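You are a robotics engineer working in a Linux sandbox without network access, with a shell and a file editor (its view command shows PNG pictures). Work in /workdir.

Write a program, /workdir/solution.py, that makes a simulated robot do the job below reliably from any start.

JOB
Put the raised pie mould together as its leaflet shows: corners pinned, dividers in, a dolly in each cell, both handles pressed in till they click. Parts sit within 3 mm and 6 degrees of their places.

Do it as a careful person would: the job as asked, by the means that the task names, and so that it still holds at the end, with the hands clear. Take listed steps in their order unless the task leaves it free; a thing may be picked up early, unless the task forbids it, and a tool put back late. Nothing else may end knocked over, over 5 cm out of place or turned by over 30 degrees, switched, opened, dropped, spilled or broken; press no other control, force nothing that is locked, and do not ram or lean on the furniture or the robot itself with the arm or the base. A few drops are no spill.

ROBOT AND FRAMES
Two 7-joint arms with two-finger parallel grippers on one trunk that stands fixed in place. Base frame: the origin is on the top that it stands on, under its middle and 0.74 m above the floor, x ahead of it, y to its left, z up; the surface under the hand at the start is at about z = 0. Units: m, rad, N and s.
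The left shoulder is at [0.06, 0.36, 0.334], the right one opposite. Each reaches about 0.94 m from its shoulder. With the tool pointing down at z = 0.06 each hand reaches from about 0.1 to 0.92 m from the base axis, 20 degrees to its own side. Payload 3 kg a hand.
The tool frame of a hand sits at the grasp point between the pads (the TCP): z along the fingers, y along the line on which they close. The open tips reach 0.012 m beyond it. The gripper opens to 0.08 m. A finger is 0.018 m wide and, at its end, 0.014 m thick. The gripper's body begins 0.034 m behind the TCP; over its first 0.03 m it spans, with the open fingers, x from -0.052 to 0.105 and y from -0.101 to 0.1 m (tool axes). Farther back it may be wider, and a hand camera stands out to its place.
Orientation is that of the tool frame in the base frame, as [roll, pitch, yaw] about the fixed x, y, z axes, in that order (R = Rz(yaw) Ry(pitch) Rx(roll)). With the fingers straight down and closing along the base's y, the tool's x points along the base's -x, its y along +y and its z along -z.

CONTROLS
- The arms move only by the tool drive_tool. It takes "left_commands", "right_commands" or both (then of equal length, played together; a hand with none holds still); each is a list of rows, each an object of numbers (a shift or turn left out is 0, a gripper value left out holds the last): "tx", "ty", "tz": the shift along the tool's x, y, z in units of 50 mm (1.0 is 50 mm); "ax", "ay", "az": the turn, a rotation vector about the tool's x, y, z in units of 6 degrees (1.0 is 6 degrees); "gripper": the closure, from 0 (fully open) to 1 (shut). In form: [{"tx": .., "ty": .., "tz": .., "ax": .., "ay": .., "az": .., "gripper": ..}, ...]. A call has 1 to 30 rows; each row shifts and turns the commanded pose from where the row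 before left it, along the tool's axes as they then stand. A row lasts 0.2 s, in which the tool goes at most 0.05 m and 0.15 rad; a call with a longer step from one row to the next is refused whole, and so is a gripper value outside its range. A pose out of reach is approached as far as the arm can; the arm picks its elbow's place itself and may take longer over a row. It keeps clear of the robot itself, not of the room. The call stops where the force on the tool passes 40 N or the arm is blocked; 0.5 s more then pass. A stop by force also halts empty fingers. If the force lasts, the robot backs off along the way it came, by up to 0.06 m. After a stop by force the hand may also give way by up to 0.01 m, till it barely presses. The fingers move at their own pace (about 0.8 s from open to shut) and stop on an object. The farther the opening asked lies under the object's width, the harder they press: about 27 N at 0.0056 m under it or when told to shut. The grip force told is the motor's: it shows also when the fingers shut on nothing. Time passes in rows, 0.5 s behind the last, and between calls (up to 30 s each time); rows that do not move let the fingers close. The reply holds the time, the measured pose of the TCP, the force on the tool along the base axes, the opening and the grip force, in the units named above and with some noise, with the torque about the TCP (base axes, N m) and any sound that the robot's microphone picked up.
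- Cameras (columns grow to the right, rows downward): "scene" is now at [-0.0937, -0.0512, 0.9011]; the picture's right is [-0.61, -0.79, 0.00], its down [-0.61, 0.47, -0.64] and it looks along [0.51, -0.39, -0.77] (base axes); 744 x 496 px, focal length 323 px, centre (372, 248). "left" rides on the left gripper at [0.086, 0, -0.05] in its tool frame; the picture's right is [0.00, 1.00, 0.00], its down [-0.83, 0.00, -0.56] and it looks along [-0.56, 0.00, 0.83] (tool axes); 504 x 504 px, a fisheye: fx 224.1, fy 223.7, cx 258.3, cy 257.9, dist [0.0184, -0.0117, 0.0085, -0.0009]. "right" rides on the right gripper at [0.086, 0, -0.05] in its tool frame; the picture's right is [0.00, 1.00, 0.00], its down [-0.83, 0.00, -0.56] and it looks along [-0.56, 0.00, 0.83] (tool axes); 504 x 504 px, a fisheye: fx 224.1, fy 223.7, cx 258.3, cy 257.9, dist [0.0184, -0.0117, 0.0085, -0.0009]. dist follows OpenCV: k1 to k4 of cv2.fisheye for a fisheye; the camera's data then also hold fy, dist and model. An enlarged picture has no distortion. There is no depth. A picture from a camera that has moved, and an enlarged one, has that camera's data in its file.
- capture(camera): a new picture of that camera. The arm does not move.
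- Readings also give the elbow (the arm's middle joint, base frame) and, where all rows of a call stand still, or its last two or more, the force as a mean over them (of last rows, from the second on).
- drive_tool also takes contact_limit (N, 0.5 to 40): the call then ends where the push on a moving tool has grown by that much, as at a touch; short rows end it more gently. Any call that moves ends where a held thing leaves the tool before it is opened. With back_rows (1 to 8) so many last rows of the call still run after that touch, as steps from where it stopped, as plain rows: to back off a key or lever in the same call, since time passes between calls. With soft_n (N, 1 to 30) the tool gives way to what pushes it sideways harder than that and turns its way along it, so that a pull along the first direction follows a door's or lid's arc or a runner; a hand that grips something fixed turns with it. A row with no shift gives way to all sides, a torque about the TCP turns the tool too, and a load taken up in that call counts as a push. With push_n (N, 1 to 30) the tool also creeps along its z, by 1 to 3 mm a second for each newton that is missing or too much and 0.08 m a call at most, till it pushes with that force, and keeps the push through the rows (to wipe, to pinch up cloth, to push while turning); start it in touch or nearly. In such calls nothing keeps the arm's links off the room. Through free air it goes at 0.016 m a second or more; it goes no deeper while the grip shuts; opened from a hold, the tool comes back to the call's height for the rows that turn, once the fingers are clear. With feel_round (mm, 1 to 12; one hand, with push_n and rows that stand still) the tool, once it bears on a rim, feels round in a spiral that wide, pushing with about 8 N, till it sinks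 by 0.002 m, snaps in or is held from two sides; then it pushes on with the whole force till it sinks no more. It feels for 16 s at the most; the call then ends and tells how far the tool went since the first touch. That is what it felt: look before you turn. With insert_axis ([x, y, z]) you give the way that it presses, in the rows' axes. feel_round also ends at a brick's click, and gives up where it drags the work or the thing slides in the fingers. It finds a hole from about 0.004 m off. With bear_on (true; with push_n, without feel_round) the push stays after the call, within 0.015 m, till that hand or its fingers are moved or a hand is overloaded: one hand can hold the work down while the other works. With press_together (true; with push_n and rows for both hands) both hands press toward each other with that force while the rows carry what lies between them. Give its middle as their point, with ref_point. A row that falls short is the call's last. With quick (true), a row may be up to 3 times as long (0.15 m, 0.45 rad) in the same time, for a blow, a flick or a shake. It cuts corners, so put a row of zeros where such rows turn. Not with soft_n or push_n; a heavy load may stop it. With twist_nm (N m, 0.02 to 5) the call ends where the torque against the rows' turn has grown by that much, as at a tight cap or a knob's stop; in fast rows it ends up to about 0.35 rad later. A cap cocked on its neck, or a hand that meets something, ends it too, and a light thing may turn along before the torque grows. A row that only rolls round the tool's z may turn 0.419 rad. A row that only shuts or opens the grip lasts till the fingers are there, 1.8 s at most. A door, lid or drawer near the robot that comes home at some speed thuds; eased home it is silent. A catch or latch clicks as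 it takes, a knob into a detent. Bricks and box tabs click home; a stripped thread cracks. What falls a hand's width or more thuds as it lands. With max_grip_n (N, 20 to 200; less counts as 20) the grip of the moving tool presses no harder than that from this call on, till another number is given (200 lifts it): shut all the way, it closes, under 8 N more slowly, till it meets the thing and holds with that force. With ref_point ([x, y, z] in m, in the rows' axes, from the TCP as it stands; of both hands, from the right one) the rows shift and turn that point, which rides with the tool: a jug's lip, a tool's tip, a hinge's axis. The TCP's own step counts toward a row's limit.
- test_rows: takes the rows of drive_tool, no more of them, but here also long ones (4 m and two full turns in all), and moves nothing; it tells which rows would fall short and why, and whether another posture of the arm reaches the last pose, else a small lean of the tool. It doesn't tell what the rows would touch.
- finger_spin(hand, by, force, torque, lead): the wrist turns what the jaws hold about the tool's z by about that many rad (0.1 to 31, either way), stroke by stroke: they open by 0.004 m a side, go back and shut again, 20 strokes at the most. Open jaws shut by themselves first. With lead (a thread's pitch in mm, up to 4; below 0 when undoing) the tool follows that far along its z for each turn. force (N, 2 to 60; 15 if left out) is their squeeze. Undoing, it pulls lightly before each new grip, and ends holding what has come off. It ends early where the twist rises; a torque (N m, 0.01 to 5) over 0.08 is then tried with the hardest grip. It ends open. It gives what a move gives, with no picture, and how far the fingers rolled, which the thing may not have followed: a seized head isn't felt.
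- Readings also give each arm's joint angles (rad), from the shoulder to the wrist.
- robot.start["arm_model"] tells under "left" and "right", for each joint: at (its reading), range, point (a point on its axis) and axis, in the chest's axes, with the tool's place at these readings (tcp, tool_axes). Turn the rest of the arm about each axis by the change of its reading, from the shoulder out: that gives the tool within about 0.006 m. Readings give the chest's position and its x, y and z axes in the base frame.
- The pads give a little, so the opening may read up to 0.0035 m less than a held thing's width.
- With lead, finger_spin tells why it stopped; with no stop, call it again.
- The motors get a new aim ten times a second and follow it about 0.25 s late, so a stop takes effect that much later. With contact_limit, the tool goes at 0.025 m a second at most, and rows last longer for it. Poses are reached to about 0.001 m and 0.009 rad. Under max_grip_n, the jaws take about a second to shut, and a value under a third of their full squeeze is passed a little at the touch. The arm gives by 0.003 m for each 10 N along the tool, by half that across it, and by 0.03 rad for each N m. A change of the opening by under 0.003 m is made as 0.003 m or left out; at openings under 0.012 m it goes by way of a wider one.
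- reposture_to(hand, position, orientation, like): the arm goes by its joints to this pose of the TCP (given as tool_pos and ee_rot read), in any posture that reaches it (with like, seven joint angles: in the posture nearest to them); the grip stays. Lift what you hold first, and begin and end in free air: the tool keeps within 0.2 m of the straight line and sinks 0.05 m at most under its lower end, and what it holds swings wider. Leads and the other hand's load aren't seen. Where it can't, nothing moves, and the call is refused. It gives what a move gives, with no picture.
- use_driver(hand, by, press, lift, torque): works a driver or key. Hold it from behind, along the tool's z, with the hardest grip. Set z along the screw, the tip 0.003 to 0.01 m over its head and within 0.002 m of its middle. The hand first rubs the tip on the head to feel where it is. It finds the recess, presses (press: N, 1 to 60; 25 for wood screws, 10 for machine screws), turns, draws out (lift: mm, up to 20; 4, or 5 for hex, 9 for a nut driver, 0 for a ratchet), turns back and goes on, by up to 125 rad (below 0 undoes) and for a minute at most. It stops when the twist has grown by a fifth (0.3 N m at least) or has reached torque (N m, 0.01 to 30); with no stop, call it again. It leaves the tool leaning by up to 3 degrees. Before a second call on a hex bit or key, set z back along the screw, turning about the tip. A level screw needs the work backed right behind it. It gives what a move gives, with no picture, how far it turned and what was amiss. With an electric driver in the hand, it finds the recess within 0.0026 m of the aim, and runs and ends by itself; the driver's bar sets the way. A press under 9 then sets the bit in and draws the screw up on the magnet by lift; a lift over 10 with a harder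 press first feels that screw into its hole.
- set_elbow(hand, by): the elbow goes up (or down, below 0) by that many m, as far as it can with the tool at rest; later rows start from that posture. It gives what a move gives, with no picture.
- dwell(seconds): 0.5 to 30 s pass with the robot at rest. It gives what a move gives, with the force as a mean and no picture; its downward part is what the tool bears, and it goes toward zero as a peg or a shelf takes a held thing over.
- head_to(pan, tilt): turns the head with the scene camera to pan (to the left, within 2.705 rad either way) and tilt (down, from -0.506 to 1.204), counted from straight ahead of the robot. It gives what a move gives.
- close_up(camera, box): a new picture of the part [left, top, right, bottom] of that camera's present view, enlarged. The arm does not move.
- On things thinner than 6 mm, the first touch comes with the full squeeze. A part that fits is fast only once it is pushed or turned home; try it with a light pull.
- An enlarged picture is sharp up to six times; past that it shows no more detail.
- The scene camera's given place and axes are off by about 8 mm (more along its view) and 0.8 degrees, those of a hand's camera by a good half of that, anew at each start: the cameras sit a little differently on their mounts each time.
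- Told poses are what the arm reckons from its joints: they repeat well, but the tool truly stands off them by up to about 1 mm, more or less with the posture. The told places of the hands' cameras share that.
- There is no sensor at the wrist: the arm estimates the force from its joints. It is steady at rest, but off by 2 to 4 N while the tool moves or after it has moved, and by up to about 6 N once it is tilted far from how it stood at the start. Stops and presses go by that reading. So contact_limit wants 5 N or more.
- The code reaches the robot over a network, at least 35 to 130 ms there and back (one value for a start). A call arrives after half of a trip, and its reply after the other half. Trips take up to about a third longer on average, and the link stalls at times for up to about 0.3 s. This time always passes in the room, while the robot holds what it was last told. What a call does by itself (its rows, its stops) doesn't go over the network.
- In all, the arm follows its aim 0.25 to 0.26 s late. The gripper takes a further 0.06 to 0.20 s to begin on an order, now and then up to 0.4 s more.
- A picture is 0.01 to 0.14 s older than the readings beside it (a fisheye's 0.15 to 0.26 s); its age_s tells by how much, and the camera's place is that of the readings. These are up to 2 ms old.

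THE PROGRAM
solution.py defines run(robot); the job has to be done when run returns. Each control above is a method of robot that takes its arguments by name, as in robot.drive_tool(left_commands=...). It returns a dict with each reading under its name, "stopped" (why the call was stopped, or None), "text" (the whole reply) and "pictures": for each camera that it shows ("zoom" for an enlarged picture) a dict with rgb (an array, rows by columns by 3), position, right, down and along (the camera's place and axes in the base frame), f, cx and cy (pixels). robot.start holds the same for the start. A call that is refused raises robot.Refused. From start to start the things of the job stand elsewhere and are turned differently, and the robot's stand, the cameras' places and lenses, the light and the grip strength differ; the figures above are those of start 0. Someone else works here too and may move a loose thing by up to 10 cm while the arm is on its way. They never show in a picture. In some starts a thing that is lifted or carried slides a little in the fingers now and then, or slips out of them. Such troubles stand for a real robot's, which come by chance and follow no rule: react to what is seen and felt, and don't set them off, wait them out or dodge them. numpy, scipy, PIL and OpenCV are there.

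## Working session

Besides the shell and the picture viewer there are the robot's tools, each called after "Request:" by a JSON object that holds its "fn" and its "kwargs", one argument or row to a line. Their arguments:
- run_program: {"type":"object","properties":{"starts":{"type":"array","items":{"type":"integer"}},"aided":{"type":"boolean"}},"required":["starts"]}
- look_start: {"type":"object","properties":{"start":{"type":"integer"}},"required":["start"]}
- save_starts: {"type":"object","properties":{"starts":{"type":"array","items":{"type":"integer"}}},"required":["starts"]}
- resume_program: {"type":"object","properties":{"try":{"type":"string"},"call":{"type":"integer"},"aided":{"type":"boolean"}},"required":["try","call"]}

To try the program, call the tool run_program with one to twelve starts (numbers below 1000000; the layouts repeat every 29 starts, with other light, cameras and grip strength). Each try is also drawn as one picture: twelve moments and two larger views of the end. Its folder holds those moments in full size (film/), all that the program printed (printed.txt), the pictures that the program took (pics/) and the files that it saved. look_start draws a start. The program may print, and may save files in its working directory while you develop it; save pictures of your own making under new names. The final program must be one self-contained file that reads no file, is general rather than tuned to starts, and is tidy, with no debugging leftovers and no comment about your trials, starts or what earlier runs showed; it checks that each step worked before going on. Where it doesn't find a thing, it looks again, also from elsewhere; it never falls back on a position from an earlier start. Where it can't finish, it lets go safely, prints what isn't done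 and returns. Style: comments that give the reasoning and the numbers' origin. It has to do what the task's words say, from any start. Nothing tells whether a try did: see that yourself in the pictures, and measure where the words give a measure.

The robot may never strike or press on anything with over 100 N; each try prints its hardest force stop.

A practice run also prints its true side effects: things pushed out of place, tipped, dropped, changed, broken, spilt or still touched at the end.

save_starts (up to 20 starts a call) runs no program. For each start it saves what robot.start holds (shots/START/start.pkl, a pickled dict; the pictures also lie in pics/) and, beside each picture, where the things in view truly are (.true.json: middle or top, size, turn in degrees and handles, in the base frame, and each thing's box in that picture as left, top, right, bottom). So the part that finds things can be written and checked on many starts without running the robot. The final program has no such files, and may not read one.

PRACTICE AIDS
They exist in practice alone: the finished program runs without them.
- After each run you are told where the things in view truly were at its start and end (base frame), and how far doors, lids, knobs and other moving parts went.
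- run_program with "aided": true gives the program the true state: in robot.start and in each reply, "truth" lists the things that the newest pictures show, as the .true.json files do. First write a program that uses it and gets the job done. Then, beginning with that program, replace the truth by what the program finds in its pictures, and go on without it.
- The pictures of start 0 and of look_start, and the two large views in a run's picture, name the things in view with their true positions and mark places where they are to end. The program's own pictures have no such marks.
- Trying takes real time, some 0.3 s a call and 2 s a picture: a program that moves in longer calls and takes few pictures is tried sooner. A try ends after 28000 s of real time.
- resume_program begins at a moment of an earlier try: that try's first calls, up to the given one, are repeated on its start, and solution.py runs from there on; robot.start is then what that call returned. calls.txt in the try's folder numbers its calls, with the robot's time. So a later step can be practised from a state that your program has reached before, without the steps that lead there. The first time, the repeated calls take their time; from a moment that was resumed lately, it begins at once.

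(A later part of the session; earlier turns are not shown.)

```bash
cd /workdir && ls src tools exp && wc -l src/* && cat src/i_job.py
```

```text
exp:
e1.py
e2.py
e3.py
e4.py
e5.py
e6.py
e7.py
e8.py
h1.py
h2.py
h3.py
h4.py
h5.py
h6.py
h7.py
h8.py
h9.py
kin.py
lib.py
m1.py
m2.py
m3.py
m4.py
m5.py
m6.py
m7.py
m8.py
mount.pkl
p0.py
p1.py
p2.py
p3.py
p4.py
p5.py
p6.py
p7.py
pnp.pkl
rooms.pkl
s0.py
s1.py
s2.py
s3.py

src:
a_head.py
b_shape.py
c_parts.py
d_view.py
e_scene.py
f_arm.py
g_plan.py
h_robot.py
i_job.py

tools:
build.py
dev.py
devhooks.py
layouts.py
mock.py
mont.py
ortho.py
plot.py
rect.py
shots.py
sv.py
  105 src/a_head.py
  103 src/b_shape.py
  203 src/c_parts.py
  144 src/d_view.py
  241 src/e_scene.py
  192 src/f_arm.py
  293 src/g_plan.py
   94 src/h_robot.py
  418 src/i_job.py
 1793 total
# ------------------------------------------------------------------------------- job

# How far a fit may stray: (x, y, z in mm, turns in mrad).
IN_SLOT = (1, 1, 0.5, 25, 25, 20)
STEADY = (0.7, 0.7, 0.5, 2, 2, 5)
IN_HAND = (1.2, 0.4, 0.8, 20, 20, 15)  # along the tool's axes
SLID = (7, 0.4, 7, 20, 200, 15)        # the pads leave a part free only in their own plane

TOUCH = 8  # N; the force reading wanders by up to 4 N in a move
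# The slots' bevels take in a part from 1.3 mm off; each new attempt aims a little elsewhere.
NUDGES = np.array([(0, 0), (0, 0), (1, 0), (-1, 0), (0, 1), (0, -1)]) * 1.2 * MM


class Job:
    def __init__(self, robot):
        self.arm, idle = Arm(robot, "right"), Arm(robot, "left")
        self.arm.other, idle.other = idle, self.arm
        self.scene = Scene()
        _state['scene'] = self.scene  #dev
        self.over = None     # the pose from which the hand last came down
        self.lost = None     # a part that is not where it should be
        self.unlatched = []  # handles in their slots that have not clicked
        self.bar = SURE      # support below which a thing counts as moved

    @property
    def held(self):
        return next(iter(self.scene.riders(self.arm)), None)

    # ---- getting about

    def room(self):
        load = (self.held.shape, self.held.local) if self.held else None
        return Room(self.scene, self.arm, self.arm.gap, self.held, load)

    def travel(self, q):
        self.over = None
        for posture in Route(self.room(), self.arm.q, q).find():
            self.arm.go(posture)
        self.over = self.arm.aim

    def visit(self, poses):
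        """Go to the handiest of some poses of the tool; False if the arm reaches none."""
        room = self.room()
        q = np.vstack([self.arm.postures(T) for T in poses])
        if len(q):
            cost = strain(room, q) + 0.2 * norm(q - self.arm.q) + abs(q[:, 2])
            cost[room.for_hand(self.arm.chain(q)[:, 8]) < 0.02] = np.inf
            if np.isfinite(cost.min()):
                self.travel(q[cost.argmin()])
                return True
        return False

    def approach(self, T):
        """Go down to T: quickly above the tallest things, then feeling the way."""
        arm = self.arm
        quick = backed(T, max(0.108 - self.room().hand.lowest(T[None])[0], 0.004))
        free = quick[2, 3] > arm.aim[2, 3] - 0.015 or arm.line(quick)
        if not (free and arm.line(T, contact_limit=TOUCH)):
            raise Trouble("the hand met something on its way down")
        if apart(arm.tool, T) > 0.004:
            raise Trouble("the arm fell short")

    def lower(self, T, point, close):
        """Go down to T so that a point of the tool ends close to its line; False at a touch.

        The joints' friction leaves a miss that hardly changes while the way stays the same.
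        So the hand steps aside first, and always arrives from above.
        """
        arm, aim = self.arm, T
        for _ in range(4):
            lag = (apply(arm.aim, point) - apply(arm.tool, point))[:2]
            aim = flat(*0.6 * (lag - (aim - T)[:2, 3])) @ aim
            above = backed(aim, max(apart(arm.aim, aim), 0.006))
            if not arm.line(above, aim, contact_limit=TOUCH):
                return False
            miss = apply(T, point) - apply(arm.tool, point)
            note('      miss', (miss * 1000).round(1), 'lag', (lag * 1000).round(1), (turn_of(inv(T) @ arm.tool) * 1000).round(), arm.force)
            if norm(miss) > 0.005:
                raise Trouble("the arm fell short")
            if norm(miss[:2]) < close:
                break
        return True

    def rise(self):
        """Go back up to the height from which the hand came."""
        arm = self.arm
        if self.over is not None and self.over[2, 3] > arm.aim[2, 3] + 0.002:
            steep = (backed(arm.aim, 1) - arm.aim)[2, 3]
            if not arm.line(backed(arm.aim, (self.over - arm.aim)[2, 3] / steep)):
                raise Trouble("the hand was stopped on its way up")

    # ---- looking

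    def calibrate(self, fingers, views, spread):
        """Fit the camera's place on the hand to pictures of the fingers and of the base."""
        arm, base = self.arm, self.scene.base
        sights = [(fingers, shape, lambda x, T=inv(arm.mount) @ T: inv(moved(x)) @ T, [])
                  for shape, T in hand_shapes(arm.gap)[:2]]
        for view in views:
            sights.append((view, BASE, lambda x, T=inv(view.camera) @ base.pose:
                           inv(moved(x)) @ T @ flat(*x[6:]), self.scene.screens(view, base)))
        fit = Fit(sights, np.r_[spread, 3, 3, 0.7, 10] * 0.001)
        # Every picture has to agree: the base may have been moved between two of them.
        agreed = [Fit([(view, shape, lambda x, T=place(fit.x): T, screens)], [1]).support
                  for view, shape, place, screens in sights]
        note('calibrate', (fit.x * 1000).round(1), fit.support, np.round(agreed, 2))
        if min(agreed[2:], default=1) < self.bar:
            raise Trouble("the pictures of the base do not agree")
        arm.mount = arm.mount @ moved(fit.x)
        base.put(on_table(base.pose @ flat(*fit.x[6:])), None)

    def overview(self, again):
        """Whole pictures from above the table; the second time from other sides."""
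        views = []
        for y in (-0.42, -0.18, 0.08) if not again else (0.0, -0.3, -0.46, -0.7):
            views += self.picture_from_above(y, again)
        return views

    def picture_from_above(self, y, again=False):
        # 0.34 m up the hand is above the leaflets, and the camera sees the table's whole depth.
        poses = [flat(0.42, y, 0.34) @ hand_down(PI, 0.3)]
        if again:
            poses = [flat(x, y, 0.28) @ hand_down(yaw, 0.4)
                     for x in (0.3, 0.38) for yaw in (-PI / 2, 0, PI / 2)]
        return [self.arm.look()] if self.visit(poses) else []

    def survey(self):
        """Find whatever is not known yet, or no longer where it was."""
        scene, views = self.scene, []
        for again in (False, True):
            views += self.overview(again)
            if scene.side is UNSEEN:
                scene.side = TopView(views).table_side() or UNSEEN
            if scene.side is not UNSEEN and scene.side < -0.73 and not again:
                views += self.picture_from_above(-0.6)
            missing = self.find_all(TopView(views, self.held))
            if not missing and scene.side is not UNSEEN:
                return
        raise Trouble(f"the {missing or 'edge of the table'} is not to be seen")

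    def find_all(self, top):
        """Bring the scene up to date from a top view; returns the name of what is missing."""
        scene = self.scene
        for thing in scene.things[:]:
            if not thing.holder and not thing.astray and thing is not self.lost:
                fit = scene.measure_on_table(thing, top.nearest(thing.pose))
                if fit.support > (SURE if thing.shape is not LEAFLET else 0):
                    thing.put(on_table(fit.pose), None)
                elif not scene.find(thing, top, True):
                    return thing.name
        while self.unseen:
            thing, kit = self.unseen[0]
            group = [thing] + [Thing(kind.name, kind.shape, T, thing, kind) for kind, T in kit]
            scene.things += group
            if not scene.find(thing, top, False):
                del scene.things[-len(group):]
                if thing.shape is not LEAFLET or not scene.things:  # the other kit's may be far off
                    return thing.name
            elif thing.shape is LEAFLET:  # it leans on the back wall
                scene.back = min(scene.back, thing.corners()[:, 0].max())
            elif thing is scene.rack:     # the last of this kit towards the other one
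                scene.left = thing.corners()[:, 1].max() + 0.02
            del self.unseen[0]
        if self.lost and not self.seek(self.lost, top):
            return self.lost.name
        self.lost = None
        return None

    def seek(self, part, top):
        """Find a part that has left the fingers: in a slot, in its place or on the table."""
        scene = self.scene
        spots = [(scene.base, T) for T in scene.open_places(part.kind)]
        spots += [spot for spot in free_spots(scene, part) if spot[0]]
        fits, last = [], part.pose
        for holder, T in spots:
            part.put(holder.pose @ T, None)
            fits.append((scene.measure(part, top.nearest(part.pose), IN_SLOT).support, holder, T))
        support, holder, T = max(fits, key=lambda row: row[0])
        if support > SURE:
            part.put(holder.pose @ T, holder)
            return True
        part.put(on_table(last), None)
        return part.kind is DOLLY and scene.find(part, top, True)

    def prepare(self):
        """Park the left arm, find the kit and measure where the hand's camera sits."""
        arm, idle, scene = self.arm, self.arm.other, self.scene
        if abs(idle.q - REST).max() > 0.3:
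            for q in np.r_[idle.q[0], -0.3, 0, 2.1, 0, 1.3, idle.q[6]], REST:  # draw in, then swing
                for posture in Route(Room(scene, idle, idle.gap), idle.q, q).find():
                    idle.go(posture)
        arm.open_to(0.04)
        self.picture_from_above(-0.42)
        fingers = arm.look(np.vstack([apply(arm.tool @ T, shape.points)
                                      for shape, T in hand_shapes(arm.gap)[:2]]))
        self.calibrate(fingers, [], (4, 4, 10, 8, 8, 8))
        self.survey()
        views = []
        for yaw in (PI / 2, PI, 1.5 * PI):
            x, y = scene.base.pose[:2, 3]
            if self.visit([flat(x + dx, y + dy, 0.17) @ hand_down(yaw, 0.3)
                           for dx in (0, 0.05, 0.1) for dy in (-0.05, 0, 0.05)]):
                views.append(arm.look(scene.base.corners()))
        self.calibrate(fingers, views, (1, 1, 1, 8, 8, 8))

    def locate(self, thing):
        """Measure anew, from above, where a thing stands on the table; returns the picture."""
        view = self.arm.look(np.vstack([t.corners() for t in (thing, self.held) if t]))
        self.check_grip(view)
        if not thing.astray:
            thing.put(on_table(thing.pose), None)
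        fit = self.scene.measure_on_table(thing, [view])
        if fit.support < self.bar:
            raise Trouble(f"the {thing.name} is not where it was")
        thing.put(fit.pose, None)
        return view

    def check_grip(self, view=None):
        """Make sure that a held part is still there, and see how it sits in the fingers."""
        arm, part = self.arm, self.held
        if part and arm.gap < 0.5 * part.width:
            raise Trouble(f"the {part.name} has slipped out of the fingers")
        if part and view:
            fit, slid = (self.scene.measure(part, [view], s, arm.tool) for s in (IN_HAND, SLID))
            part.put((slid if slid.support > fit.support + 0.07 else fit).pose, arm)

    # ---- moving a part

    def grasp(self, plan):
        """Shut the fingers on a part."""
        arm, scene, part = self.arm, self.scene, plan.part
        arm.open_to(plan.width + TAKE_PLAY)
        self.travel(plan.over_part)
        self.locate(part.holder or part)

        def grip():  # the pads set upright a part that leans in its slot
            return (part.pose if part.astray else upright(part.pose, plan.grip[2, 3])) @ plan.grip

        self.approach(backed(grip(), 0.028))
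        view = arm.look(part.corners())
        fit = (scene.measure(part, [view], IN_SLOT) if part.holder
               else scene.measure_on_table(part, [view]))
        if fit.support < self.bar - 0.05:
            raise Trouble(f"the {part.name} is not under the fingers")
        slot = part.local
        part.put(fit.pose, part.holder)
        T, part.local = grip(), slot if part.holder else part.local
        if not self.lower(T, np.zeros(3), 0.0012):
            raise Trouble(f"the fingers met something at the {part.name}")
        arm.open_to(0)
        note('   gap', arm.gap, arm.force)
        if not -0.0035 < arm.gap - plan.width < 0.003 or arm.gap < 0.0015:
            raise Trouble(f"the fingers shut to {arm.gap / MM:.1f} mm on the {part.name}")
        return T

    def take(self, plan):
        arm, part = self.arm, plan.part
        T = self.grasp(plan)
        miss = (inv(arm.tool) @ T)[:3, 3] * [1, 0, 1]  # the pads draw the part to their middle
        part.put(arm.tool @ pose(miss) @ inv(plan.grip), arm)
        part.width, part.astray = plan.width, False
        if not arm.line(backed(arm.aim, 0.028), contact_limit=25):  # a pin stands 26 mm deep
            raise Trouble(f"the {part.name} did not come out freely")
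        self.rise()
        self.check_grip()

    def insert(self, plan, nudge):
        """Lower the held part into its place; returns how far above it the part came to rest."""
        arm, scene, part, holder = self.arm, self.scene, plan.part, plan.holder

        def goal(above):
            return pose_of(holder) @ plan.place @ flat(*nudge, above) @ inv(part.local)

        def height():
            self.check_grip()
            return (part.pose - pose_of(holder) @ plan.place)[2, 3]

        gates = part.kind.gates if holder else [0.008]
        above = self.locate(holder) if holder else None
        self.approach(goal(gates[0] + 0.009))
        view = arm.look(np.vstack([part.corners(), part.corners() - [0, 0, height()]]))
        self.check_grip(view)
        if holder:  # by its own edges: what stands in it has half a millimetre of play
            holder.put(scene.measure(holder, [above, view], STEADY, alone=True).pose, None)
        if all(self.lower(goal(gate + 0.002), part.local[:3, 3], 0.0007) for gate in gates):
            arm.line(raised(arm.aim, -gates[-1] - 0.0025), contact_limit=TOUCH)
            if 0.0015 < height() < gates[-1] - 0.003:  # it is in, but binds
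                note('   binds', height())
                arm.line(raised(arm.aim, -height() - 0.002), contact_limit=2 * TOUCH)
        note('   seat', (inv(pose_of(holder) @ plan.place) @ part.pose)[:3, 3] * 1000, arm.force)
        return height()

    def press(self):
        """Push down by 2 mm (7 N) at a time till a handle clicks; a catch takes up to 25 N."""
        arm, before = self.arm, self.arm.clicks
        for _ in range(9):
            if arm.clicks > before or arm.force[2] > 30 or not arm.line(raised(arm.aim, -0.002)):
                break
            note('   press', arm.tool[2, 3], arm.force, arm.clicks)
        arm.line(arm.tool)
        return arm.clicks > before

    def let_go(self, width):
        self.arm.open_to(width + PUT_PLAY)
        if not self.arm.line(backed(self.arm.aim, 0.03), step=0.008):
            raise Trouble("the fingers caught on something")

    def put(self, plan):
        arm, scene, part = self.arm, self.scene, plan.part
        self.travel(plan.over_place)
        clicks = arm.clicks
        for nudge in NUDGES:
            height = self.insert(plan, nudge)
            if height < 0.003:
                break
            arm.line(raised(arm.aim, 0.01), contact_limit=25)
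            self.rise()
        else:
            raise Trouble(f"the {part.name} stops {height / MM:.0f} mm above its place")
        loose = part.kind is HANDLE and plan.holder is scene.base and not (arm.clicks > clicks or self.press())
        part.put(pose_of(plan.holder) @ plan.place, plan.holder)
        self.let_go(plan.width)
        fit = scene.measure(part, [arm.look(part.corners())], IN_SLOT)
        if loose:
            self.unlatched.append(part)
            self.press_on_top(part)
        self.rise()
        if fit.support < 0.25 or norm(fit.x[:3]) > 0.003 or norm(fit.x[3:]) > np.radians(6):
            note('DOUBT')

    def press_on_top(self, handle):
        """Press a handle home with the lowest edge of the shut fingertips."""
        arm = self.arm
        arm.open_to(0)
        edge = min(apply(arm.aim, np.array([(-8.9, 0, 10.3), (8.9, 0, 10.3)]) * MM), key=lambda p: p[2])
        T = pose(apply(handle.pose, np.array([0, 0, 0.038])) - edge) @ arm.aim
        arm.line(raised(T, 0.006), T, contact_limit=TOUCH)
        if self.press():
            self.unlatched.remove(handle)

    def tow(self, plan):
        """Drag the base by a part that stands in it."""
        arm, base = self.arm, self.scene.base
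        self.grasp(plan)
        start, end = on_table(base.pose), inv(base.pose) @ plan.place
        held = inv(start) @ arm.aim
        path = tow_path(start, np.r_[end[:2, 3], 0, yaw_of(end)])
        free = arm.line(*[T @ held for T in path], contact_limit=20)
        note('   towed', arm.force, arm.gap, arm.tool[:3, 3] - arm.aim[:3, 3])
        arm.line(arm.tool)
        base.put(on_table(arm.tool @ inv(held)), None)
        self.let_go(plan.width)
        self.rise()
        self.locate(base)
        if not free:
            raise Trouble("the base did not slide freely")

    # ---- the whole

    def recover(self, trouble):
        """Get the hand clear after a step that went wrong, and look at the table anew."""
        print(f"Starting a step again: {trouble}.")
        note('TROUBLE', trouble)
        arm, part = self.arm, self.held
        arm.line(arm.aim)
        if part and arm.gap < 0.5 * part.width:
            part.put(part.pose, None)
            self.lost = part
        elif not part:
            arm.open_to(arm.gap + PUT_PLAY)
        self.rise()
        self.survey()

    def persist(self, step):
        """Do a step; after trouble look again and repeat it, with less trust in the first look."""
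        self.bar = SURE
        for attempt in range(5):
            try:
                if attempt:
                    self.recover(trouble)
                return step()
            except (Trouble, self.arm.robot.Refused) as error:
                trouble, self.bar = error, max(self.bar - 0.06, 0.3)
        raise Trouble(trouble)

    def move_part(self, kind):
        if not self.scene.loose(kind):
            return None
        plan = plan_next(self.scene, self.arm, kind)
        if not plan:
            raise Trouble(f"the hand has no way to move a {kind.name}")
        note('MOVE', kind.name, plan.holder and plan.holder.name, plan.place[:2, 3], 'cost %.1f lean %.2f' % (plan.cost, np.arcsin(plan.grip[2, 0])), plan.over_part.round(1), plan.over_place.round(1), 't', _state['time'])
        if not self.held:
            self.take(plan)
        self.put(plan)
        return plan.part

    def make_room(self, part):
        plan = plan_tow(self.scene, self.arm, part)
        if plan:
            self.tow(plan)

    def assemble(self):
        scene = self.scene
        self.unseen = [(Thing("leaflet", LEAFLET, np.eye(4)), []) for _ in range(2)]
        self.unseen += [(scene.base, []), (scene.rack, IN_RACK), (scene.block, IN_BLOCK)]
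        self.unseen += [(Thing(DOLLY.name, DOLLY.shape, np.eye(4), None, DOLLY), []) for _ in range(3)]
        self.persist(self.prepare)
        for kind in ORDER:
            while scene.loose(kind):
                part = self.persist(lambda: self.move_part(kind))
                if kind in (SHORT, LONG, HANDLE) and len(scene.loose(kind)) == 1 and part and part.holder is scene.base:
                    self.persist(lambda: self.make_room(part))
        self.picture_from_above(-0.3)


def run(robot):
    Job(robot).assemble()
```

```bash
cd /workdir && cat src/h_robot.py src/g_plan.py
```

```text
# ----------------------------------------------------------------------- arm's drive

def told_camera(picture):
    T = pose(picture["position"])
    u, _, v = np.linalg.svd(np.stack([picture[k] for k in ("right", "down", "along")], 1))
    T[:3, :3] = u @ v
    return T


class Arm(Linkage):
    """One arm with its gripper and its camera."""

    def __init__(self, robot, name):
        super().__init__(name)
        self.robot, self.clicks = robot, 0
        self.read(robot.start)
        self.aim = self.tool  # rows count from the pose last commanded, not from the one reached
        self.lens = View(robot.start["pictures"][name], None)
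        self.told_mount = inv(self.tool) @ told_camera(self.lens.data)
        self.mount = self.told_mount

    @property
    def pose(self):
        """Lets the hand be the holder of a thing."""
        return self.tool

    def read(self, reply):
        position, angles, self.q, self.gap, self.force = (
            np.array(reply[f"{self.name}_{key}"], float)
            for key in ("tool_pos", "ee_rot", "joint angles", "finger_gap", "wrist_force"))
        self.tool = pose(position, Rotation.from_euler("xyz", angles).as_rotvec())
        self.clicks += bool(re.search("heard:.*(snap|click)", reply["text"]))
        note('HEARD', re.search("heard:.*", reply["text"])[0], reply['time']) if 'heard:' in reply['text'] else 0
        _state['time'] = reply['time']  #dev

    def call(self, control, aim, **arguments):
        """Make one move; True unless something stopped it."""
        reply = control(**arguments)
        self.read(reply)
        self.aim = self.tool if reply["stopped"] else aim
        note('STOP', reply['stopped'][:150], self.force, self.gap) if reply['stopped'] and 'as was asked' not in reply['stopped'] else 0
        return not reply["stopped"]

    def drive(self, rows, aim, **options):
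        return self.call(self.robot.drive_tool, aim, **{f"{self.name}_commands": rows}, **options)

    def line(self, *poses, step=0.02, **options):
        """Go straight from pose to pose, by at most step metres a row; True unless stopped."""
        rows = []
        for before, T in zip((self.aim, *poses), poses):
            change = inv(before) @ T
            shift, turn = change[:3, 3], turn_of(change)
            count = min(int(max(norm(shift) / step, norm(turn) / 0.1)) + 1, 30 // len(poses))
            for i in range(count):
                row = np.r_[shift @ pose(turn=turn * i / count)[:3, :3] / 0.05, turn / np.radians(6)]
                rows.append(dict(zip(("tx", "ty", "tz", "ax", "ay", "az"), (row / count).tolist())))
        return self.drive(rows, poses[-1], **options)

    def open_to(self, gap):
        self.drive([{"gripper": float(np.clip(1 - gap / 0.08, 0, 1))}], self.aim)

    def go(self, q, splits=3):
        """Go to a posture by the joints; a move that swings too wide for one call is halved."""
        T = self.chain(q)[8]
        angles = Rotation.from_matrix(T[:3, :3]).as_euler("xyz")
        try:
            free = self.call(self.robot.reposture_to, T, hand=self.name, position=T[:3, 3].tolist(),
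                             orientation=angles.tolist(), like=q.tolist())
        except self.robot.Refused as refusal:
            note('refused', str(refusal)[:200], self.q, q)
            if not splits:
                raise Trouble(f"the arm refused a move: {refusal}") from None
            self.go((self.q + q) / 2, splits - 1)
            return self.go(q, splits - 1)
        if not free:
            raise Trouble("the arm was stopped on its way")
        note('off posture', self.q - q) if abs(self.q - q).max() > .12 else 0

    def look(self, at=None):
        """A picture of the hand camera: all of it, or enlarged round the given points."""
        if at is None:
            picture = self.robot.capture(camera=self.name)["pictures"][self.name]
        else:
            uv = self.lens.pixels(apply(inv(self.tool @ self.mount), at))
            # The palm fills the picture from row 430 down.
            low, high = np.clip(uv.min(0) - 15, 40, 350), np.clip(uv.max(0) + 15, 120, (464, 425))
            if max(high - low) > 330:  # an enlargement that wide is coarser than the fisheye
                return self.look()
            reply = self.robot.close_up(camera=self.name, box=np.r_[low, high].round().tolist())
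            picture = reply["pictures"]["zoom"]
        hand = [(shape, inv(self.mount) @ T) for shape, T in hand_shapes(self.gap)[:3]]
        view = View(picture, told_camera(picture) @ inv(self.told_mount) @ self.mount, hand)
        keep(self, view)
        return view
# -------------------------------------------------------------------------- planning

ARM_ROOM = 0.014   # the balls stand for the arm to within about 6 mm
HAND_ROOM = 0.002  # straight above a measured part the hand keeps its line to 1 mm
LIFT = 0.12        # takes any part over the tallest thing, a dolly in its cell (103 mm)

# Leans of the hand, best first.  A slight one shows the camera a part's lower end, a strong
# one reaches nearer to the arm's foot or keeps the hand off a wall.
LEANS = (0.2, 0.1, 0.0, 0.3, -0.1, 0.45, -0.2, 0.6, -0.35, 0.8, -0.5, 1.0, -0.7, 1.15, 1.3)


def strain(room, q):
    """How unwelcome postures are: near a joint's end or near anything; inf if too near."""
    free, joints = room.for_arm(room.arm.chain(q)), joint_room(q)
    cost = (np.maximum(0.06 - free, 0) / 0.03) ** 2 + (np.maximum(0.3 - joints, 0) / 0.2) ** 2
    return np.where((free > ARM_ROOM) & (joints > JOINT_ROOM), cost, np.inf)


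def backed(T, by):
    """A tool pose drawn back: straight up, or as steeply as slanting pads allow."""
    up, closing = np.eye(3)[2], T[:3, 1]
    return pose(by * unit(up - closing * closing[2] * (abs(closing[2]) > 0.4))) @ T


def descents(room, T, least):
    """Postures, at least `least` above T, from which the tool goes straight down to it."""
    found = [np.zeros((0, 8))]
    free = room.for_hand(np.array([backed(T, z) for z in np.linspace(0, LIFT, 16)])).min()
    q = room.arm.postures(T) if free > HAND_ROOM else []
    cost = np.zeros(len(q))
    for z in np.linspace(0, LIFT, 5):
        if not len(q):
            break
        before, q = q, room.arm.follow(q, backed(T, z))
        swing = abs(q - before).max(1)  # large near a singular posture
        cost = np.maximum(cost, strain(room, q) + (swing / 0.4) ** 4)
        q, cost = q[cost < 9], cost[cost < 9]
        if z >= least:
            found.append(np.c_[q, cost + 10 * (LIFT - z) + (0.002 / free) ** 2])
    found = np.vstack(found)
    return found[:, :7], found[:, 7]


@functools.cache
def grips(kind):
    """(cost, tool on the part, width between the pads) of every grip, the handiest first."""
    part, body = Boxes.of([(kind.shape, np.eye(4))]), Boxes.of(hand_shapes(0)[2:])
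    found = []
    for (rank, lean), hold in itertools.product(enumerate(LEANS), kind.holds):
        corner = 10.3 * np.cos(lean) + 8.9 * abs(np.sin(lean))  # of a fingertip, below the TCP
        hand = flat(hold.shift * MM) @ pose(turn=(hold.slant, 0, 0)) @ hand_down(0, lean)
        for yaw in np.arange(0, 360, 22.5 if hold.heading is None else 180) + (hold.heading or 0):
            grip = in_mm(0, 0, hold.floor + (0 if hold.slant else corner), yaw) @ hand
            if part.to_boxes(body, grip[None])[0] > 0.004:
                cost = 0.15 * rank + 0.1 * abs(hold.shift) + 5 * abs(hold.slant)
                found.append((cost, grip, hold.width * MM))
    return sorted(found, key=lambda row: row[0])


TAKE_PLAY, PUT_PLAY = 0.010, 0.007  # opening beyond the part's width


class Way:
    """One end of a transfer: descents of the hand round a part, worked out once each."""

    def __init__(self, scene, arm, part, play, least):
        self.rooms = {hold.width * MM: Room(scene, arm, hold.width * MM + play, without=part)
                      for hold in part.kind.holds}
        self.least, self.known = least, {}

    def __call__(self, T, width):
        key = width, *T.round(4).ravel()
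            self.known[key] = descents(self.rooms[width], T, self.least)


def way_to_take(scene, arm, part):
    return Way(scene, arm, part, TAKE_PLAY, 0.05)


def way_to_put(scene, arm, part):
    return Way(scene, arm, part, PUT_PLAY, part.kind.gates[0] + 0.01)


# grip: the tool on the part.  place: the part on its new holder (None: the table).
# over_part and over_place: postures straight above the two.
Plan = collections.namedtuple("Plan", "cost part grip width holder place over_part over_place")


def plan_transfer(scene, arm, part, holder, places):
    """The best grip and postures to take a part to one of some places, or None."""
    kind, best = part.kind, None
    taking, putting = way_to_take(scene, arm, part), way_to_put(scene, arm, part)
    held = part.holder is arm
    turns = np.linspace(0, 2 * PI, kind.turns or 16, endpoint=False)
    places = [place @ flat(yaw=turn) for place in places for turn in turns]
    for extra, grip, width in [(0, inv(part.local), part.width)] if held else grips(kind):
        if best and best.cost < extra + 0.6:
            continue
        take, take_cost = (arm.q[None], np.zeros(1)) if held else taking(part.pose @ grip, width)
        for place in places if len(take) else ():
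            put, put_cost = putting(pose_of(holder) @ place @ grip, width)
            if len(put):
                travel = abs(take - arm.q).max(1)[:, None] + 2 * abs(take[:, None] - put).max(2)
                cost = take_cost[:, None] + 1.5 * put_cost + 0.15 * travel + extra
                i, j = np.unravel_index(cost.argmin(), cost.shape)
                if not best or cost[i, j] < best.cost:
                    best = Plan(cost[i, j], part, grip, width, holder, place, take[i], put[j])
    return best


def floor_room(scene, thing, poses):
    """Free table round a thing if it stood at each of the poses."""
    ends = Shape()
    ends.block((-2000, 2000), (-2000, scene.side / MM), (0, 50))
    ends.block((-2000, 2000), (scene.left / MM, 2000), (0, 50))
    ends.block((-2000, 0), (-2000, 2000), (0, 50))
    ends.block((0, 132), (-425, -295), (0, 50))  # the arm's foot
    others = [(other.shape, other.pose) for other in scene.things
              if other is not thing and not other.holder]
    body = Boxes.of([(thing.shape, np.eye(4))])
    return Boxes.of(others + [(ends, np.eye(4))]).to_boxes(body, np.array(poses))


def free_spots(scene, part):
    """(holder, pose on it) where a part can be set down for a while."""
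    spots = [(holder, T) for holder, slots in ((scene.rack, IN_RACK), (scene.block, IN_BLOCK))
             for kind, T in slots if kind is part.kind
             and all(apart(rider.local, T) > 0.01 for rider in scene.riders(holder))]
    if part.kind in (DOLLY, HANDLE):  # these stand on the bare table, best well off the foot
        ring = [on_table(FOOT) @ flat(yaw=yaw) @ flat(reach) for reach in (0.35, 0.3, 0.4, 0.25)
                for yaw in sorted(np.arange(-1.5, 1.5, 0.15), key=abs)]
        spots += [(None, T) for T, free in zip(ring, floor_room(scene, part, ring)) if free > 0.03]
    return spots[:12]


def plan_relay(scene, arm, part, places):
    """A transfer to a free spot from which another grip takes the part on to its place."""
    for holder, T in free_spots(scene, part):
        later, twin = scene.imagine()
        twin[part].put(pose_of(holder) @ T, None)
        if plan_transfer(later, arm, twin[part], later.base, places):
            plan = plan_transfer(scene, arm, part, holder, [T])
            if plan:
                return plan
    return None


def excess_strain(scene, arm, part, slots, place):
    """0 if a part goes from one of the slots to a place with ease, up to 30 if not at all."""
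    taking, putting, least = way_to_take(scene, arm, part), way_to_put(scene, arm, part), 30
    for _, grip, width in grips(part.kind):
        cost = putting(place @ grip, width)[1].min(initial=99) - 2.5
        if cost < least:
            direct = any(len(taking(slot @ grip, width)[1]) for slot in slots)
            least = min(least, cost + (0 if direct else 8))
        if least <= 0:
            return 0
    return least


def hardship(scene, arm, T, enough=np.inf):
    """How hard the outer places still to be filled are to reach if the base stands at T."""
    later, total = scene.imagine()[0], 0
    later.base.put(T, None)
    for kind in ORDER:
        slots = [part.pose for part in later.loose(kind)]
        for part, place in zip(later.loose(kind), later.open_places(kind)):
            if kind in (SHORT, LONG, HANDLE) and total < enough:
                total += excess_strain(later, arm, part, slots, T @ place)
            part.put(T @ place, later.base)
    return total


def tow_path(start, change):
    return [start @ flat(*change * share) for share in np.linspace(0, 1, 7)[1:]]


def plan_tow(scene, arm, part):
    """A grip on a part in the base to drag the base by, if that makes the rest easier."""
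    base, best = scene.base, None
    steps = np.arange(-0.15, 0.151, 0.015)
    # A part at the base's end can only pull it lengthwise; a long wall is near its middle.
    sideways, turns = (steps, np.arange(-0.45, 0.46, 0.15)) if part.kind is LONG else ([0], [0])
    changes = np.array(list(itertools.product(steps, sideways, [0], turns)))
    ends = np.array([base.pose @ flat(*change) for change in changes])
    price = 4 + 40 * norm(changes[:, :2]) + 10 * abs(changes[:, 3])
    # A quick guess at the hardship, to pick the few moves that are worth working out.
    spots = (ends[:, None] @ np.array(HANDLE.places + LONG.places))[..., :2, 3]
    crowding = (np.maximum(0.215 - norm(spots - FOOT[:2, 3]), 0)
                + np.maximum(scene.side + 0.15 - spots[..., 1], 0)).sum(1)
    needed = min(floor_room(scene, base, [base.pose])[0], 0.008) - 0.001
    free = np.flatnonzero(floor_room(scene, base, ends) > needed)
    least = hardship(scene, arm, base.pose)
    for i in sorted(free, key=lambda i: price[i] + 300 * crowding[i])[:25]:
        path = tow_path(base.pose, changes[i])
        if price[i] < least and floor_room(scene, base, path).min() > needed:
            cost = price[i] + hardship(scene, arm, ends[i], least - price[i])
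            plan = cost < least and plan_drag(scene, arm, part, path)
            if plan:
                least, best = cost, plan
    note('tow', least, best and (inv(base.pose) @ best.place)[:2, 3], best and yaw_of(inv(base.pose) @ best.place))
    return best


def plan_drag(scene, arm, part, path):
    """The handiest grip on a part in the base with which the arm can follow the base's path."""
    taking, best = way_to_take(scene, arm, part), None
    for extra, grip, width in grips(part.kind):
        over, cost = taking(part.pose @ grip, width)
        room = Room(scene, arm, width + TAKE_PLAY, without=scene.base)
        tools = [T @ part.local @ grip for T in [scene.base.pose] + path]
        tools.append(backed(tools[-1], 0.05))
        if len(over) and room.for_hand(np.array(tools)).min() > 0.008:
            q = over
            for T in tools:
                q = arm.follow(q, T)
                cost = np.maximum(cost, strain(room, q))
            cost = cost + extra + 0.3 * abs(over - arm.q).max(1)
            if cost.min() < (best.cost if best else np.inf):
                best = Plan(cost.min(), part, grip, width, None, path[-1], over[cost.argmin()], None)
    return best


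def plan_next(scene, arm, kind):
    """The next transfer of a part of that kind: to its place, or else to a spot on the way."""
    parts = sorted(scene.loose(kind), key=lambda part: -part.pose[1, 3])  # by the wall last
    parts, places = scene.riders(arm) or parts, scene.open_places(kind)
    plans = itertools.chain(
        (plan_transfer(scene, arm, part, scene.base, [T]) for T in places for part in parts),
        (plan_relay(scene, arm, part, places) for part in parts))
    return next(filter(None, plans), None)


class Route:
    """Finds postures between which the arm can go by its joints without touching anything."""

    # Room for the arm, room for the hand, height of the hand's or the load's lowest corner.
    NEEDS = np.array([0.025, 0.02, 0.115])

    def __init__(self, room, start, goal):
        self.room, self.ends = room, np.array([start, goal])
        self.at_ends = self.margins(self.ends) - [0.002, 0.001, 0.004]

    def margins(self, q):
        frames = self.room.arm.chain(q)
        return np.c_[self.room.for_arm(frames), self.room.for_hand(frames[:, 8]),
                     self.room.hand.lowest(frames[:, 8])]

    def reach(self, a, b, ease):
        """Share of the line from a to b that is free; near a tight end less room has to do."""
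        line = np.linspace(a, b, int(norm(b - a) / 0.04) + 3)
        away = np.maximum(cdist(line, self.ends) - 0.05, 0)[..., None] * [0.03, 0.03, 0.1]
        needs = np.minimum(self.NEEDS * (1 - 0.4 * ease), (self.at_ends + away * (1 - ease)).min(1))
        for first in range(0, len(line), 24):
            piece = slice(first, first + 24)
            free = (self.margins(line[piece]) > needs[piece]).all(1)
            if not free.all():
                return max(first + free.argmin() - 1, 0) / len(line)
        return 1

    def find(self):
        """Grow a tree from each end towards random postures till they meet, then cut corners."""
        trees = [[[end]] for end in self.ends]
        for attempt in range(1500):
            ease, side = min(attempt / 600, 0.85), attempt % 2
            aim = self.ends[1]
            if attempt:
                about = self.ends[0] + RNG.random() * (self.ends[1] - self.ends[0])
                scatter = RNG.normal(size=7) * RNG.uniform(0.1, min(0.3 + attempt / 60, 1.5))
                aim = np.clip(about + scatter, LOW + 0.06, HIGH - 0.06)
            for tree in trees[side], trees[1 - side]:
                branch = tree[norm(np.array([b[-1] for b in tree]) - aim).argmin()]
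                share = self.reach(branch[-1], aim, ease)
                if share == 0:
                    break
                aim = aim if share == 1 else branch[-1] + 0.8 * share * (aim - branch[-1])
                tree.append(branch + [aim])
            if share == 1:
                note('route', attempt)
                return self.shortened(trees[0][-1] + trees[1][-1][-2::-1], ease)
        raise Trouble("the arm has no free way")

    def shortened(self, path, ease):
        out, i = [], 0
        while i < len(path) - 1:
            i = next(j for j in range(len(path) - 1, i, -1)
                     if j == i + 1 or self.reach(path[i], path[j], ease) == 1)
            out.append(path[i])
        return out
```

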